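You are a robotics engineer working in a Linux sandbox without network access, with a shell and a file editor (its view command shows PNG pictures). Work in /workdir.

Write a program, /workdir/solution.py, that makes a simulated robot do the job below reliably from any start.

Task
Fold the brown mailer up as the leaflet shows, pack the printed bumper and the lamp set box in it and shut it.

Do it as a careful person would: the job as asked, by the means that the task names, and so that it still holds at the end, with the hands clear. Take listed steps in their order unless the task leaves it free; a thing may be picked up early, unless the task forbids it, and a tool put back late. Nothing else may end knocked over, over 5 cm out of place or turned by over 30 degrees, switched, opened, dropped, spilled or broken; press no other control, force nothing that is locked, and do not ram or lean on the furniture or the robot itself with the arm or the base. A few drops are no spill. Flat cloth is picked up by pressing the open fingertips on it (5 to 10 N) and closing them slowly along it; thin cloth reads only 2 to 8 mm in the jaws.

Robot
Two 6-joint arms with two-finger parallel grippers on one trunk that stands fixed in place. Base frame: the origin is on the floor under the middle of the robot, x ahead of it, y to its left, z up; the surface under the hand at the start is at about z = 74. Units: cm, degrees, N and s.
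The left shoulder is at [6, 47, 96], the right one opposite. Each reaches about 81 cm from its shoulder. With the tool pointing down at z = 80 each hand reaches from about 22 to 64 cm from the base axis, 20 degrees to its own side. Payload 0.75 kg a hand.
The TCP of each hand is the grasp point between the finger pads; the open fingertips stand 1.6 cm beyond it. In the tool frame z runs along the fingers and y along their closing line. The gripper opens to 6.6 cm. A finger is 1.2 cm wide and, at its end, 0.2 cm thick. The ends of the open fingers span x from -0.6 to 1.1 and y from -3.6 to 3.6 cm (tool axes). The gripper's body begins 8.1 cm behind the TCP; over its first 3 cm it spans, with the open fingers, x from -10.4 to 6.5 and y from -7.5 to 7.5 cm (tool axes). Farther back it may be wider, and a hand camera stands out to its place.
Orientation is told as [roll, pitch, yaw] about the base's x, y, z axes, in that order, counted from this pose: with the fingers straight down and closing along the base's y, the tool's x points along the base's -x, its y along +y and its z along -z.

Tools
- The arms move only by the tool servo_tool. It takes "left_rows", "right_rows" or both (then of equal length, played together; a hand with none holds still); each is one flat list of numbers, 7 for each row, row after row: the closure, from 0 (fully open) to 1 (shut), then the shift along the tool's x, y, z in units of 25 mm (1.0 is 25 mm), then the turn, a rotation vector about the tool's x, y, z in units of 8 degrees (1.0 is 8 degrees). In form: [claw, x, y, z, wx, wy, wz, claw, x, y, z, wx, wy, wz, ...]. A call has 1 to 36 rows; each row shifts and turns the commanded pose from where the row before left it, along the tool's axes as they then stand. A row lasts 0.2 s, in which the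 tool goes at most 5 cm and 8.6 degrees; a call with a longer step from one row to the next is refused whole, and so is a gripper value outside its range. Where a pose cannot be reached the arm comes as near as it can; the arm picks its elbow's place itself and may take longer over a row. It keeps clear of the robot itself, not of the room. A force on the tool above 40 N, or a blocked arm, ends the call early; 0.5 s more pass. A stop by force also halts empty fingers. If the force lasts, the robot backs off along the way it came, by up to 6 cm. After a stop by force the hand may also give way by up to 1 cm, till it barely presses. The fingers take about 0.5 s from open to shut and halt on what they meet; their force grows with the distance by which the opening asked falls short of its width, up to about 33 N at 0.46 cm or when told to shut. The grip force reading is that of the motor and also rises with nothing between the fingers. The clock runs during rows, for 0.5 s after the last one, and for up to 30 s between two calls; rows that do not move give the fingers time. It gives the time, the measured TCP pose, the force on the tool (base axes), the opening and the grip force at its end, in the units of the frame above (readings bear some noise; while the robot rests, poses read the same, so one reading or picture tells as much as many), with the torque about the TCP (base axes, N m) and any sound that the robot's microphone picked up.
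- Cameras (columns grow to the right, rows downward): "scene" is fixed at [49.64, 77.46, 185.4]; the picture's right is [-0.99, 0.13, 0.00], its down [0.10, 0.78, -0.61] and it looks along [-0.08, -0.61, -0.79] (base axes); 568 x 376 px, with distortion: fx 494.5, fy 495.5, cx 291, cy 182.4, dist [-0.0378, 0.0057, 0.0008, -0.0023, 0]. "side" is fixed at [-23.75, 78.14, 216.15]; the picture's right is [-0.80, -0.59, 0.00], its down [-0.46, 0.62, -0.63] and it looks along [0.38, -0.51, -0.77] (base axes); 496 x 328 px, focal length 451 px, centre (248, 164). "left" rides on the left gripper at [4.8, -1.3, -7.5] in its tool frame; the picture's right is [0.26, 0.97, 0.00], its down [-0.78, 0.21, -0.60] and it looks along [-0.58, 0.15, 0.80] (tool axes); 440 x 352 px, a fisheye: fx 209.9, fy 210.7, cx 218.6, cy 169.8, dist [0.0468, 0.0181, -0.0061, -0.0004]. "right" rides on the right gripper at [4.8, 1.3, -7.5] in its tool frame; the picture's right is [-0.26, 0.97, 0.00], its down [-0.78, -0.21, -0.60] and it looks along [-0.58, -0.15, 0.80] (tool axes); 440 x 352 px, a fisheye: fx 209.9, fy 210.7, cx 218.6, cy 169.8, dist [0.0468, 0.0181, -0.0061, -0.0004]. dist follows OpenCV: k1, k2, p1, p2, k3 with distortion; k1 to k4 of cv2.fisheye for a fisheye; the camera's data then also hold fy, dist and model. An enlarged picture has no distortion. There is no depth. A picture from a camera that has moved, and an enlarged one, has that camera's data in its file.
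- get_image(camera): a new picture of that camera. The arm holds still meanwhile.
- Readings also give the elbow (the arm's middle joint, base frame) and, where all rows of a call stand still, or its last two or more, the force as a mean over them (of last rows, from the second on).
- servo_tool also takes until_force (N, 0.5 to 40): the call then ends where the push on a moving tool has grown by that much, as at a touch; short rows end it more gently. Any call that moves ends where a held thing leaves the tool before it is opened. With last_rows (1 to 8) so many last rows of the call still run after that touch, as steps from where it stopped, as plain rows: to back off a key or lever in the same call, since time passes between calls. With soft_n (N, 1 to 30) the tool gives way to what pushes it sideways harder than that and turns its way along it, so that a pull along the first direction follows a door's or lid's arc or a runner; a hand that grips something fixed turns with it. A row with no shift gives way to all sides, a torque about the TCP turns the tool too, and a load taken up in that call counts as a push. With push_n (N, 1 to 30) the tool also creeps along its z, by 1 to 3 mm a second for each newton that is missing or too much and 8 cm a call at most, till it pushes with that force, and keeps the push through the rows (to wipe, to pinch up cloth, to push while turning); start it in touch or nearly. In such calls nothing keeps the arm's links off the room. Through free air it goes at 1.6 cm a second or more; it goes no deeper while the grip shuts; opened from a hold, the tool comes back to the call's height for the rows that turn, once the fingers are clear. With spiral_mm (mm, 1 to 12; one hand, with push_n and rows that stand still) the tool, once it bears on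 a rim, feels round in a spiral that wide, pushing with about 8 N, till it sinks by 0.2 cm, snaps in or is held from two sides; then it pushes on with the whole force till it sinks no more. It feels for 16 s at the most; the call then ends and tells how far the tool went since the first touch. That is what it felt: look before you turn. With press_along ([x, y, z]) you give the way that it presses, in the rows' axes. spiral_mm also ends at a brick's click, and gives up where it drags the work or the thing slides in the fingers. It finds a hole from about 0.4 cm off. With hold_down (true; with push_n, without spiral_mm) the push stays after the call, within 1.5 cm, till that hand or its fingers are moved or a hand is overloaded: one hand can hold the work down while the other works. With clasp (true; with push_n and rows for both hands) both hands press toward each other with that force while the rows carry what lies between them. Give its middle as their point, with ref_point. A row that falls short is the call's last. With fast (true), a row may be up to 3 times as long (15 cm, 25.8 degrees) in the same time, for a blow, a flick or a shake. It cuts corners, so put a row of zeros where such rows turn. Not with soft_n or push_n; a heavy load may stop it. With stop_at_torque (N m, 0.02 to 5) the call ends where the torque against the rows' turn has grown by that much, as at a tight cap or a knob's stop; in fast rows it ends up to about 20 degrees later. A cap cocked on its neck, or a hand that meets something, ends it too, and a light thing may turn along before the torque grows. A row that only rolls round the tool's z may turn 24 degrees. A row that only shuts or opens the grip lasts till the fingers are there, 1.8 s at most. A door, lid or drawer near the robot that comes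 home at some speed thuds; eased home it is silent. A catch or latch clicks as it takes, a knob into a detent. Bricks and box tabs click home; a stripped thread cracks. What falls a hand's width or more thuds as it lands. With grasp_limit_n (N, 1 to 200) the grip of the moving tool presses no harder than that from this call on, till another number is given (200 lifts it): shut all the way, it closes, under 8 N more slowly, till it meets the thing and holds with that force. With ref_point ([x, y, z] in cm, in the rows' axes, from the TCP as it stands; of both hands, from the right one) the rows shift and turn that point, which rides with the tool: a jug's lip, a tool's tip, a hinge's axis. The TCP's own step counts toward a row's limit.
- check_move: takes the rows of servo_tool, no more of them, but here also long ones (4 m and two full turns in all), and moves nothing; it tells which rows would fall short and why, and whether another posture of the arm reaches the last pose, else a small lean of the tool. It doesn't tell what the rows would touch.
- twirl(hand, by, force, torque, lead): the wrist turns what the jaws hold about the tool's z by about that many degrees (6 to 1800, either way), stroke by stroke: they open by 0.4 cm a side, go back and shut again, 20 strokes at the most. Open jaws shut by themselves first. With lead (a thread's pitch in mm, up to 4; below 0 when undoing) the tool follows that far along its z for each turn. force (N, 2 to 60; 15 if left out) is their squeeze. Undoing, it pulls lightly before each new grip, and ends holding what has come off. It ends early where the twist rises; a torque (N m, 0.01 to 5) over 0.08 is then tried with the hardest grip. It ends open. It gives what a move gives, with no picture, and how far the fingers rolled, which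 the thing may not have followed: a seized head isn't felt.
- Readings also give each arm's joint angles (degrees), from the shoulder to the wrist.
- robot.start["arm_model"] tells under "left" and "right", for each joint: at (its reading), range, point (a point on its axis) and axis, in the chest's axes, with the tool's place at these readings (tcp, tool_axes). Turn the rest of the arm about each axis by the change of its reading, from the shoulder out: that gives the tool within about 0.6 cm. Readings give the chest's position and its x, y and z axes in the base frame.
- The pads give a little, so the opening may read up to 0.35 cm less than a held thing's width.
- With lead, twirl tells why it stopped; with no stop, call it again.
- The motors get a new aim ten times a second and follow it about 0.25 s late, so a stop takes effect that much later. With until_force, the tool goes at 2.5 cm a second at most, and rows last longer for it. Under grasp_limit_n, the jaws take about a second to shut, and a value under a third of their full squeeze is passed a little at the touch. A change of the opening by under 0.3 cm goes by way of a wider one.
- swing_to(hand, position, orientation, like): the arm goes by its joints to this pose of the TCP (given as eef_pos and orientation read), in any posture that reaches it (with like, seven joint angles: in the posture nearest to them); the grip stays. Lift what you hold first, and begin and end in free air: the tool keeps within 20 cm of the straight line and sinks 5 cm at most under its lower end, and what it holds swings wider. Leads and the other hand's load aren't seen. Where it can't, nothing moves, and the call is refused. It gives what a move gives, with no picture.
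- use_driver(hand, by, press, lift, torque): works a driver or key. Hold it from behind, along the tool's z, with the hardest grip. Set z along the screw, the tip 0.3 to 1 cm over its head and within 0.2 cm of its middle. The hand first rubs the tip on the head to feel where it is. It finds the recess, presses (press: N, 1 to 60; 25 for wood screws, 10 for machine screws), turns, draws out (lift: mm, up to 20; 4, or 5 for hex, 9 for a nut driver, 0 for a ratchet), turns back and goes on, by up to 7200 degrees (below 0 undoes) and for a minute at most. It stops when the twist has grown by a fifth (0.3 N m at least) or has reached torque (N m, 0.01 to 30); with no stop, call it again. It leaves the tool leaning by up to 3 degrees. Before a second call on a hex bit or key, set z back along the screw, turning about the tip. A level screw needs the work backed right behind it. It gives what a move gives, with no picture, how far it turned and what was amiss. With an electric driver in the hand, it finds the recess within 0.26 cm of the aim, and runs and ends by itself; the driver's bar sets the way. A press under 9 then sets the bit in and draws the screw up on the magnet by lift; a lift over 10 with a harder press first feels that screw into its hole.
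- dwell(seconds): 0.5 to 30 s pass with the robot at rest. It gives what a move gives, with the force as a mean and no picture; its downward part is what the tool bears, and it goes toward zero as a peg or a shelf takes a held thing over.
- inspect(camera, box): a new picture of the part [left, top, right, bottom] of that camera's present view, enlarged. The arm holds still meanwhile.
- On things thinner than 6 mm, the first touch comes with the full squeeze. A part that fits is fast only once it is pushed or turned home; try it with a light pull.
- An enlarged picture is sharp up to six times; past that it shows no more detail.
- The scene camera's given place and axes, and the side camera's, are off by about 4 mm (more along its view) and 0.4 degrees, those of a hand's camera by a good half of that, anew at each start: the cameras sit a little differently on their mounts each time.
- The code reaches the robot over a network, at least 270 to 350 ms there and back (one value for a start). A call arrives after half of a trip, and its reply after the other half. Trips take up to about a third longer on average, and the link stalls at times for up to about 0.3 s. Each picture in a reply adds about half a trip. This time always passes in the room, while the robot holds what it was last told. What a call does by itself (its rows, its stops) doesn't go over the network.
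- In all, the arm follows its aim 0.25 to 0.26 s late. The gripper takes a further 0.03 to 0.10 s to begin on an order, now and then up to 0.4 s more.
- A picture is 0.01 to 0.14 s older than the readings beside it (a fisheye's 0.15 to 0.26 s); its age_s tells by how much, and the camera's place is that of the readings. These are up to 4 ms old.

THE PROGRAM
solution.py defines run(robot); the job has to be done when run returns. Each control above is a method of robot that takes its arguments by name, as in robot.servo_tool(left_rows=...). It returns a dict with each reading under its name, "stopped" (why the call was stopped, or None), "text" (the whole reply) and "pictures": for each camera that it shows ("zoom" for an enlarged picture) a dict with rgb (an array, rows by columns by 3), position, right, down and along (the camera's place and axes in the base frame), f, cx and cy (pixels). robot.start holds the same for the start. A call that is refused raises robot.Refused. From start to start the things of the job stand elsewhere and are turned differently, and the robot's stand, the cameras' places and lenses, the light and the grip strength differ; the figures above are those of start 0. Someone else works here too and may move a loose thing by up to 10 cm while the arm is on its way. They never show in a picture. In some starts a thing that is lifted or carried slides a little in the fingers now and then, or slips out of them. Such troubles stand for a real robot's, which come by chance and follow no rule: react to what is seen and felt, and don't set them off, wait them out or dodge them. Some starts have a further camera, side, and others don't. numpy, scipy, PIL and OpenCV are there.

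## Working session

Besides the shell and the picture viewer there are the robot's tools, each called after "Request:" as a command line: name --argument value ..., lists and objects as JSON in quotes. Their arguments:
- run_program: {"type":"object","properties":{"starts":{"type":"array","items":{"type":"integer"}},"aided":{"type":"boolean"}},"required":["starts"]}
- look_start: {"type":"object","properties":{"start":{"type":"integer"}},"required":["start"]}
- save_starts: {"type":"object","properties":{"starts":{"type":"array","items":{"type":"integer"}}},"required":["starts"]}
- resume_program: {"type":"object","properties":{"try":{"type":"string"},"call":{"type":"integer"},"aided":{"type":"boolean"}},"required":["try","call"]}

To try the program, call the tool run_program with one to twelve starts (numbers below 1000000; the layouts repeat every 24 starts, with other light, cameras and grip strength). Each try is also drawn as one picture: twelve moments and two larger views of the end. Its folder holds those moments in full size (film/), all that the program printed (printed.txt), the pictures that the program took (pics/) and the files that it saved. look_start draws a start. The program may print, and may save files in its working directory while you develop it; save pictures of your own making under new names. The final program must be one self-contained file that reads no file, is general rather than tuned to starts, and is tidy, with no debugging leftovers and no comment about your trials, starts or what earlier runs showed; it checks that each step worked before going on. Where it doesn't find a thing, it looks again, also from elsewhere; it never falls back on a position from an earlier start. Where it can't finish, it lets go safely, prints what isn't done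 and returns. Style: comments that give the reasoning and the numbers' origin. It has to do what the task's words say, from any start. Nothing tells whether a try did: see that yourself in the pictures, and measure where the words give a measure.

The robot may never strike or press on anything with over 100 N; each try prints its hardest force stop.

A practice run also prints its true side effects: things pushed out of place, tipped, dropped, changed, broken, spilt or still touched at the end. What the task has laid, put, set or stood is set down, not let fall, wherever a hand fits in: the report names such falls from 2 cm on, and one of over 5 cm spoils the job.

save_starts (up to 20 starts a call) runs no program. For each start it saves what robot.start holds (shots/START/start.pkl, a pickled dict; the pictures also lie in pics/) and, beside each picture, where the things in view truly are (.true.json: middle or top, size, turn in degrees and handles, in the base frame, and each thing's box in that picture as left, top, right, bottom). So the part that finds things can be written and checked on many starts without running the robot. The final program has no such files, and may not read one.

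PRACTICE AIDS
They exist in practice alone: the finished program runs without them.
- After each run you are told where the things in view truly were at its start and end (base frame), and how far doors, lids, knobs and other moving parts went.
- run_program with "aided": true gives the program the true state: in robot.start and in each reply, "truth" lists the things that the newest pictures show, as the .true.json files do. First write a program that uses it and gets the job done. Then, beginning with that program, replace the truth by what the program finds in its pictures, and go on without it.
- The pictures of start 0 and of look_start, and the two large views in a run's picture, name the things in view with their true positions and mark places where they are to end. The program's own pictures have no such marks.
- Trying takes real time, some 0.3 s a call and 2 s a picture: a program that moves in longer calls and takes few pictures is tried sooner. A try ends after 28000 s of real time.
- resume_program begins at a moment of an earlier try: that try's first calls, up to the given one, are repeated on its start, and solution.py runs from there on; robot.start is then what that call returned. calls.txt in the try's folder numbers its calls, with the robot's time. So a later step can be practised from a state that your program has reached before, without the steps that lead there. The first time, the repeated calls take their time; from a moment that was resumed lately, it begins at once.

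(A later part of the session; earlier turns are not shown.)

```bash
            # The fingers bear about 3 cm to each side of the crease; nearer to it, the front one would slide over the corner.
            rear = on_lid(lid, 0, LID - 3, 0) + polar(0.15, lid)
            front = on_lid(lid, tuck, LID, 3.3) + polar(0.15, lid + tuck)
            back = np.degrees(np.arctan2(front[1] - rear[1], rear[0] - front[0]))
            out = np.clip(back, 12, 50)
            x, z = rear + polar(0.55 * np.sin(np.radians(out)), 90 - back)
            return P(x, 2, z + up, back, out, -90, np.linalg.norm(front - rear), 1)
        if leaning_back:
            self.go(hand, [P(2, 20, 19, 10, 50, -90), behind(-45, 45, 15)], 20, 60)
            self.settle(hand)
            self.go(hand, [behind(-45, 45)], 15)
            self.go(hand, [behind(-30, 58), behind(-15, 62), behind(0, 68)], 6, 30)
        else:
            self.go(hand, [P(0, 16, 22, 10, 20, -90), cap(32, 15, 4)], 20, 60)
            self.settle(hand)
        self.go(hand, [cap(32, 15), cap(46, 15)], 6, 30)
        # The flap's end passes inside the front wall only if it is curled past 105 degrees while the lid goes from 55 to 68.
        for lid, tuck in ((47, 45), (48, 70), (50, 92), (52, 112), (60, 113), (68, 112)):
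            self.go(hand, [cap(lid, tuck)], 4, 25)
        self.go(hand, [cap(71, 90), cap(74, 50), cap(76, -10)], 4, 30)
        for lid in (84, 90, 95):
            self.go(hand, [cap(lid, -10)], 3, 30)
        self.wait(3)
        self.go(hand, [cap(86, -10)], 1)
        self.go(hand, [cap(86, -10, 5)], 8)

    def is_shut(self, hand):
        """Beyond the dark side wall, a shut lid shows twice as bright. With the flap outside it springs ajar, and all is dark there."""
        self.go(hand, [BESIDE], 20, 80)
        view, s = self.view(hand), SIDE[hand]
        light = lambda ys, zs: view.sample(view.light, view.project(
            np.array([self.world([x, s * y, z]) for x in np.linspace(-3.5, 3.5, 15) for y in ys for z in zs])))
        lid, wall = light(np.linspace(5, 7.2, 5), [6.1]), light([8.95], np.linspace(1.5, 4.5, 5))
        return np.percentile(lid, 15) - np.median(wall) > np.log(1.25)
E
cat > src/e_job.py <<'E'


# ------------------------------------------------------------------------------------------------------------- the job

class Job(Packer):
    def prepare(self):
        self.find_blank()
        # Both hands reach the mailer best from x = 36 to 40; it is not pushed farther than it lay, toward the leaflet.
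        self.place = float(np.clip(self.world([4, 0, 0])[0] - 5.5, 36, 40))
        # Twice, since the mailer may at first cover a parking place or sweep over it, and may push a thing as it slides.
        for _ in range(2):
            for item in (BUMPER, LAMP):
                if abs(wrap(self.heading)) < 45 and not any(self.on_card(PARKING[item] + [0, y, 0], 2) for y in (-5, 0, 5)):
                    self.clear_away(item)
            self.find_again()
            self.drag(self.place)
        self.survey()

    def raise_walls(self):
        self.wall(FRONT, self.place)
        self.drag(36)
        self.wall(BACK, 36)

    def fold_ears(self):
        # The front wall is held leaning a little outward, so that its ears' tips stay clear of the slots in the base.
        self.grab('right', 2.5, 35, 40.5, -1.5)
        self.ear('left', FRONT)
        self.ear('left', BACK)
        self.ungrab('right')
        self.inspect_side('left')
        self.grab('left', 2.5, 35, 40.5, -1.5)
        self.ear('right', FRONT)
        self.ear('right', BACK)

    def roll_sides(self):
        self.nudge('right')
        self.side_wall('right')
        self.ungrab('left')
        self.inspect_side('left')
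        # With one side rolled the tray's weight lies off centre; it is held near its middle so that it does not tip.
        self.grab('right', 1, 42, 40.5, 0)
        self.side_wall('left')
        self.tray = True

    def fold_lid(self):
        # The wings come first, while the lid's own crease is still stiff and holds it upright.
        self.wing('left')
        self.over('left', -90, OPEN)
        self.ungrab('right')
        self.inspect_tray(*SIDE)
        self.grab('left', 2, 8, 37, 3)
        self.wing('right')
        self.tuck('right')
        self.over('right', -90, OPEN)
        self.ungrab('left')

    def pack_both(self):
        self.pack(LAMP)
        self.pack(BUMPER)

    def close(self):
        self.square_tray()
        self.hold_rim('right')
        for attempt in range(4):
            self.shut('left', attempt == 0)
            if self.is_shut('left'):
                break
        self.relax('right')
        self.step('right', [(0, 5, OPEN)])
        self.over('right', -90, OPEN)
        # A lid that is not caught creeps open within seconds.
        self.wait(6)
        if not self.is_shut('left'):
            raise Unfinished('the lid does not stay shut')

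    def let_go(self):
        for hand in SIDE:
            self.restart(hand)
            if self.width(hand) < 1.2:
                self.step(hand, [(0, 0, 3)] * 3)
            self.withdraw(hand)


def run(robot):
    job = Job(robot)
    steps = [('lay the mailer ready', job.prepare),
             ('fold the front and back walls up', job.raise_walls),
             ('fold the ears in', job.fold_ears),
             ('raise and roll the side walls', job.roll_sides),
             ('fold the wings and the tuck flap', job.fold_lid),
             ('pack the lamp set box and the bumper', job.pack_both),
             ('shut the lid', job.close)]
    for i, (_, step) in enumerate(steps):
        try:
            step()
        except (Unfinished, robot.Refused) as trouble:
            print(f'Stopped: {trouble}. Not done: ' + '; '.join(name for name, _ in steps[i:]) + '.')
            job.let_go()
            return
    print('The mailer is folded, packed and shut.')
E
echo 'cat src/a_core.py src/b_see.py src/c_fold.py src/d_shut.py src/e_job.py > solution.py' > fin.sh
python3 - <<'E'
s=open('/workdir/dev/devlib.py').read()
s=s.replace("""    def follow(s,steps,tag='',**k):
""","""    def follow(s,steps,**k):
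        f=sys._getframe(1)
        while f.f_code.co_name in('follow','move','go','both','step','carry','<genexpr>'): f=f.f_back
        tag=f'{f.f_code.co_name}:{f.f_lineno-f.f_code.co_firstlineno}'
""")
open('/workdir/dev/devlib.py','w').write(s)
s=open('/workdir/dev/bot.py').read()
s=s.replace("""r=super().lift_edge(*a); s.L('   edge dy',r and round(r,2))""","""r=super().lift_edge(*a); s.L('   edge dy',round(r,2))""")
s=s.replace("def wall(s,e): super().wall(e); s.state()","def wall(s,*e): super().wall(*e); s.state()")
s=s.replace("def flap(s,h): s.state(); super().flap(h);","def side_wall(s,h): s.state(); super().side_wall(h);")
s=s.replace("def empty_hand(s,h): s.mw=.5; super().empty_hand(h)","def withdraw(s,h): s.mw=.5; super().withdraw(h)\n    def press(s,h,n): super().press(h,n); s.status('pressed',[h])\n    def is_shut(s,h):\n        r=super().is_shut(h); s.L(s.n,'is_shut',r); s.state(); return r or s.mock")
a=s.index("    def shut(s,h):"); b=s.index("    def where(s):"); s=s[:a]+s[b:]
s=s.replace("m,q,n,v=s.seen","m,q,n,v=View.seen")
s=s.replace("_spot=View.spot","""_reg=View.register
def reg_(v,*a):
    r=_reg(v,*a); View.seen=r[0],r[2],r[3],v; return r
View.register=reg_
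_spot=View.spot""")
a=s.index("        b.wait(10); b.shot"); b=s.index("    except Unfinished")
s=s[:a]+"        b.zoom('scene',(0,0,5),14); b.state(); b.where(); b.L('DONE')\n"+"    except Unfinished as e: b.L('UNFINISHED',e); b.state(); b.zoom('scene',(0,0,5),14); b.let_go()\n"
s=s.replace("'gauge','held_'","'place'")
open('/workdir/dev/bot.py','w').write(s)
E
sh mk.sh dev/r1.py && time python3 dev/mock.py 6; tail -5 /tmp/mock/log.txt; awk '{ if (length($0)>140) print FILENAME": "FNR": "length($0) }' src/*.py
```

```text
216 roll:13   HH 2.0 cam/rail@0/2
   STATE Lbe100 Lfe100 Li90 Lo90 Lt90 Rbe100 Rfe100 Ri90 Ro90 Rt90 (array([36.49427697, -0.23558501, 74.1       ]), 0.0, 0)
MARK close 397
   clock 0.0
   STATE Lbe100 Lfe100 Li90 Lo90 Lt90 Rbe100 Rfe100 Ri90 Ro90 Rt90 (array([36.49427697, -0.23558501, 74.1       ]), 0.0, 0)
DONE
real	0m13.987s
user	0m13.824s
sys	0m0.177s
```

```bash
cd /workdir && wc -l src/*.py dev/*.py && cat mk.sh fin.sh
```

```text
   233 src/a_core.py
   340 src/b_see.py
   379 src/c_fold.py
   276 src/d_shut.py
   100 src/e_job.py
    88 dev/bot.py
    21 dev/cal.py
    28 dev/cal2.py
    19 dev/cal3.py
   117 dev/devlib.py
    23 dev/e1.py
    17 dev/e2.py
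    14 dev/e3.py
    11 dev/f0.py
    33 dev/f1.py
    25 dev/f2.py
    27 dev/f3.py
    12 dev/f4.py
    16 dev/f5.py
    36 dev/f6.py
    44 dev/g.py
    33 dev/h.py
    20 dev/i.py
    33 dev/idk.py
    24 dev/j.py
    18 dev/kin.py
   124 dev/lib.py
    33 dev/mock.py
    14 dev/mont.py
    16 dev/opt.py
    37 dev/p1.py
    40 dev/p2.py
     2 dev/r1.py
     5 dev/r2.py
     6 dev/r3.py
    13 dev/rect.py
    12 dev/rest.py
    24 dev/t_lay.py
    27 dev/t_look.py
    11 dev/t_search.py
    11 dev/t_shut.py
    13 dev/t_spot.py
    22 dev/t_spot2.py
    20 dev/t_tray.py
    16 dev/top.py
  2433 total
cat src/a_core.py src/b_see.py src/c_fold.py src/d_shut.py src/e_job.py dev/devlib.py dev/bot.py "$@" > solution.py
cat src/a_core.py src/b_see.py src/c_fold.py src/d_shut.py src/e_job.py > solution.py
```

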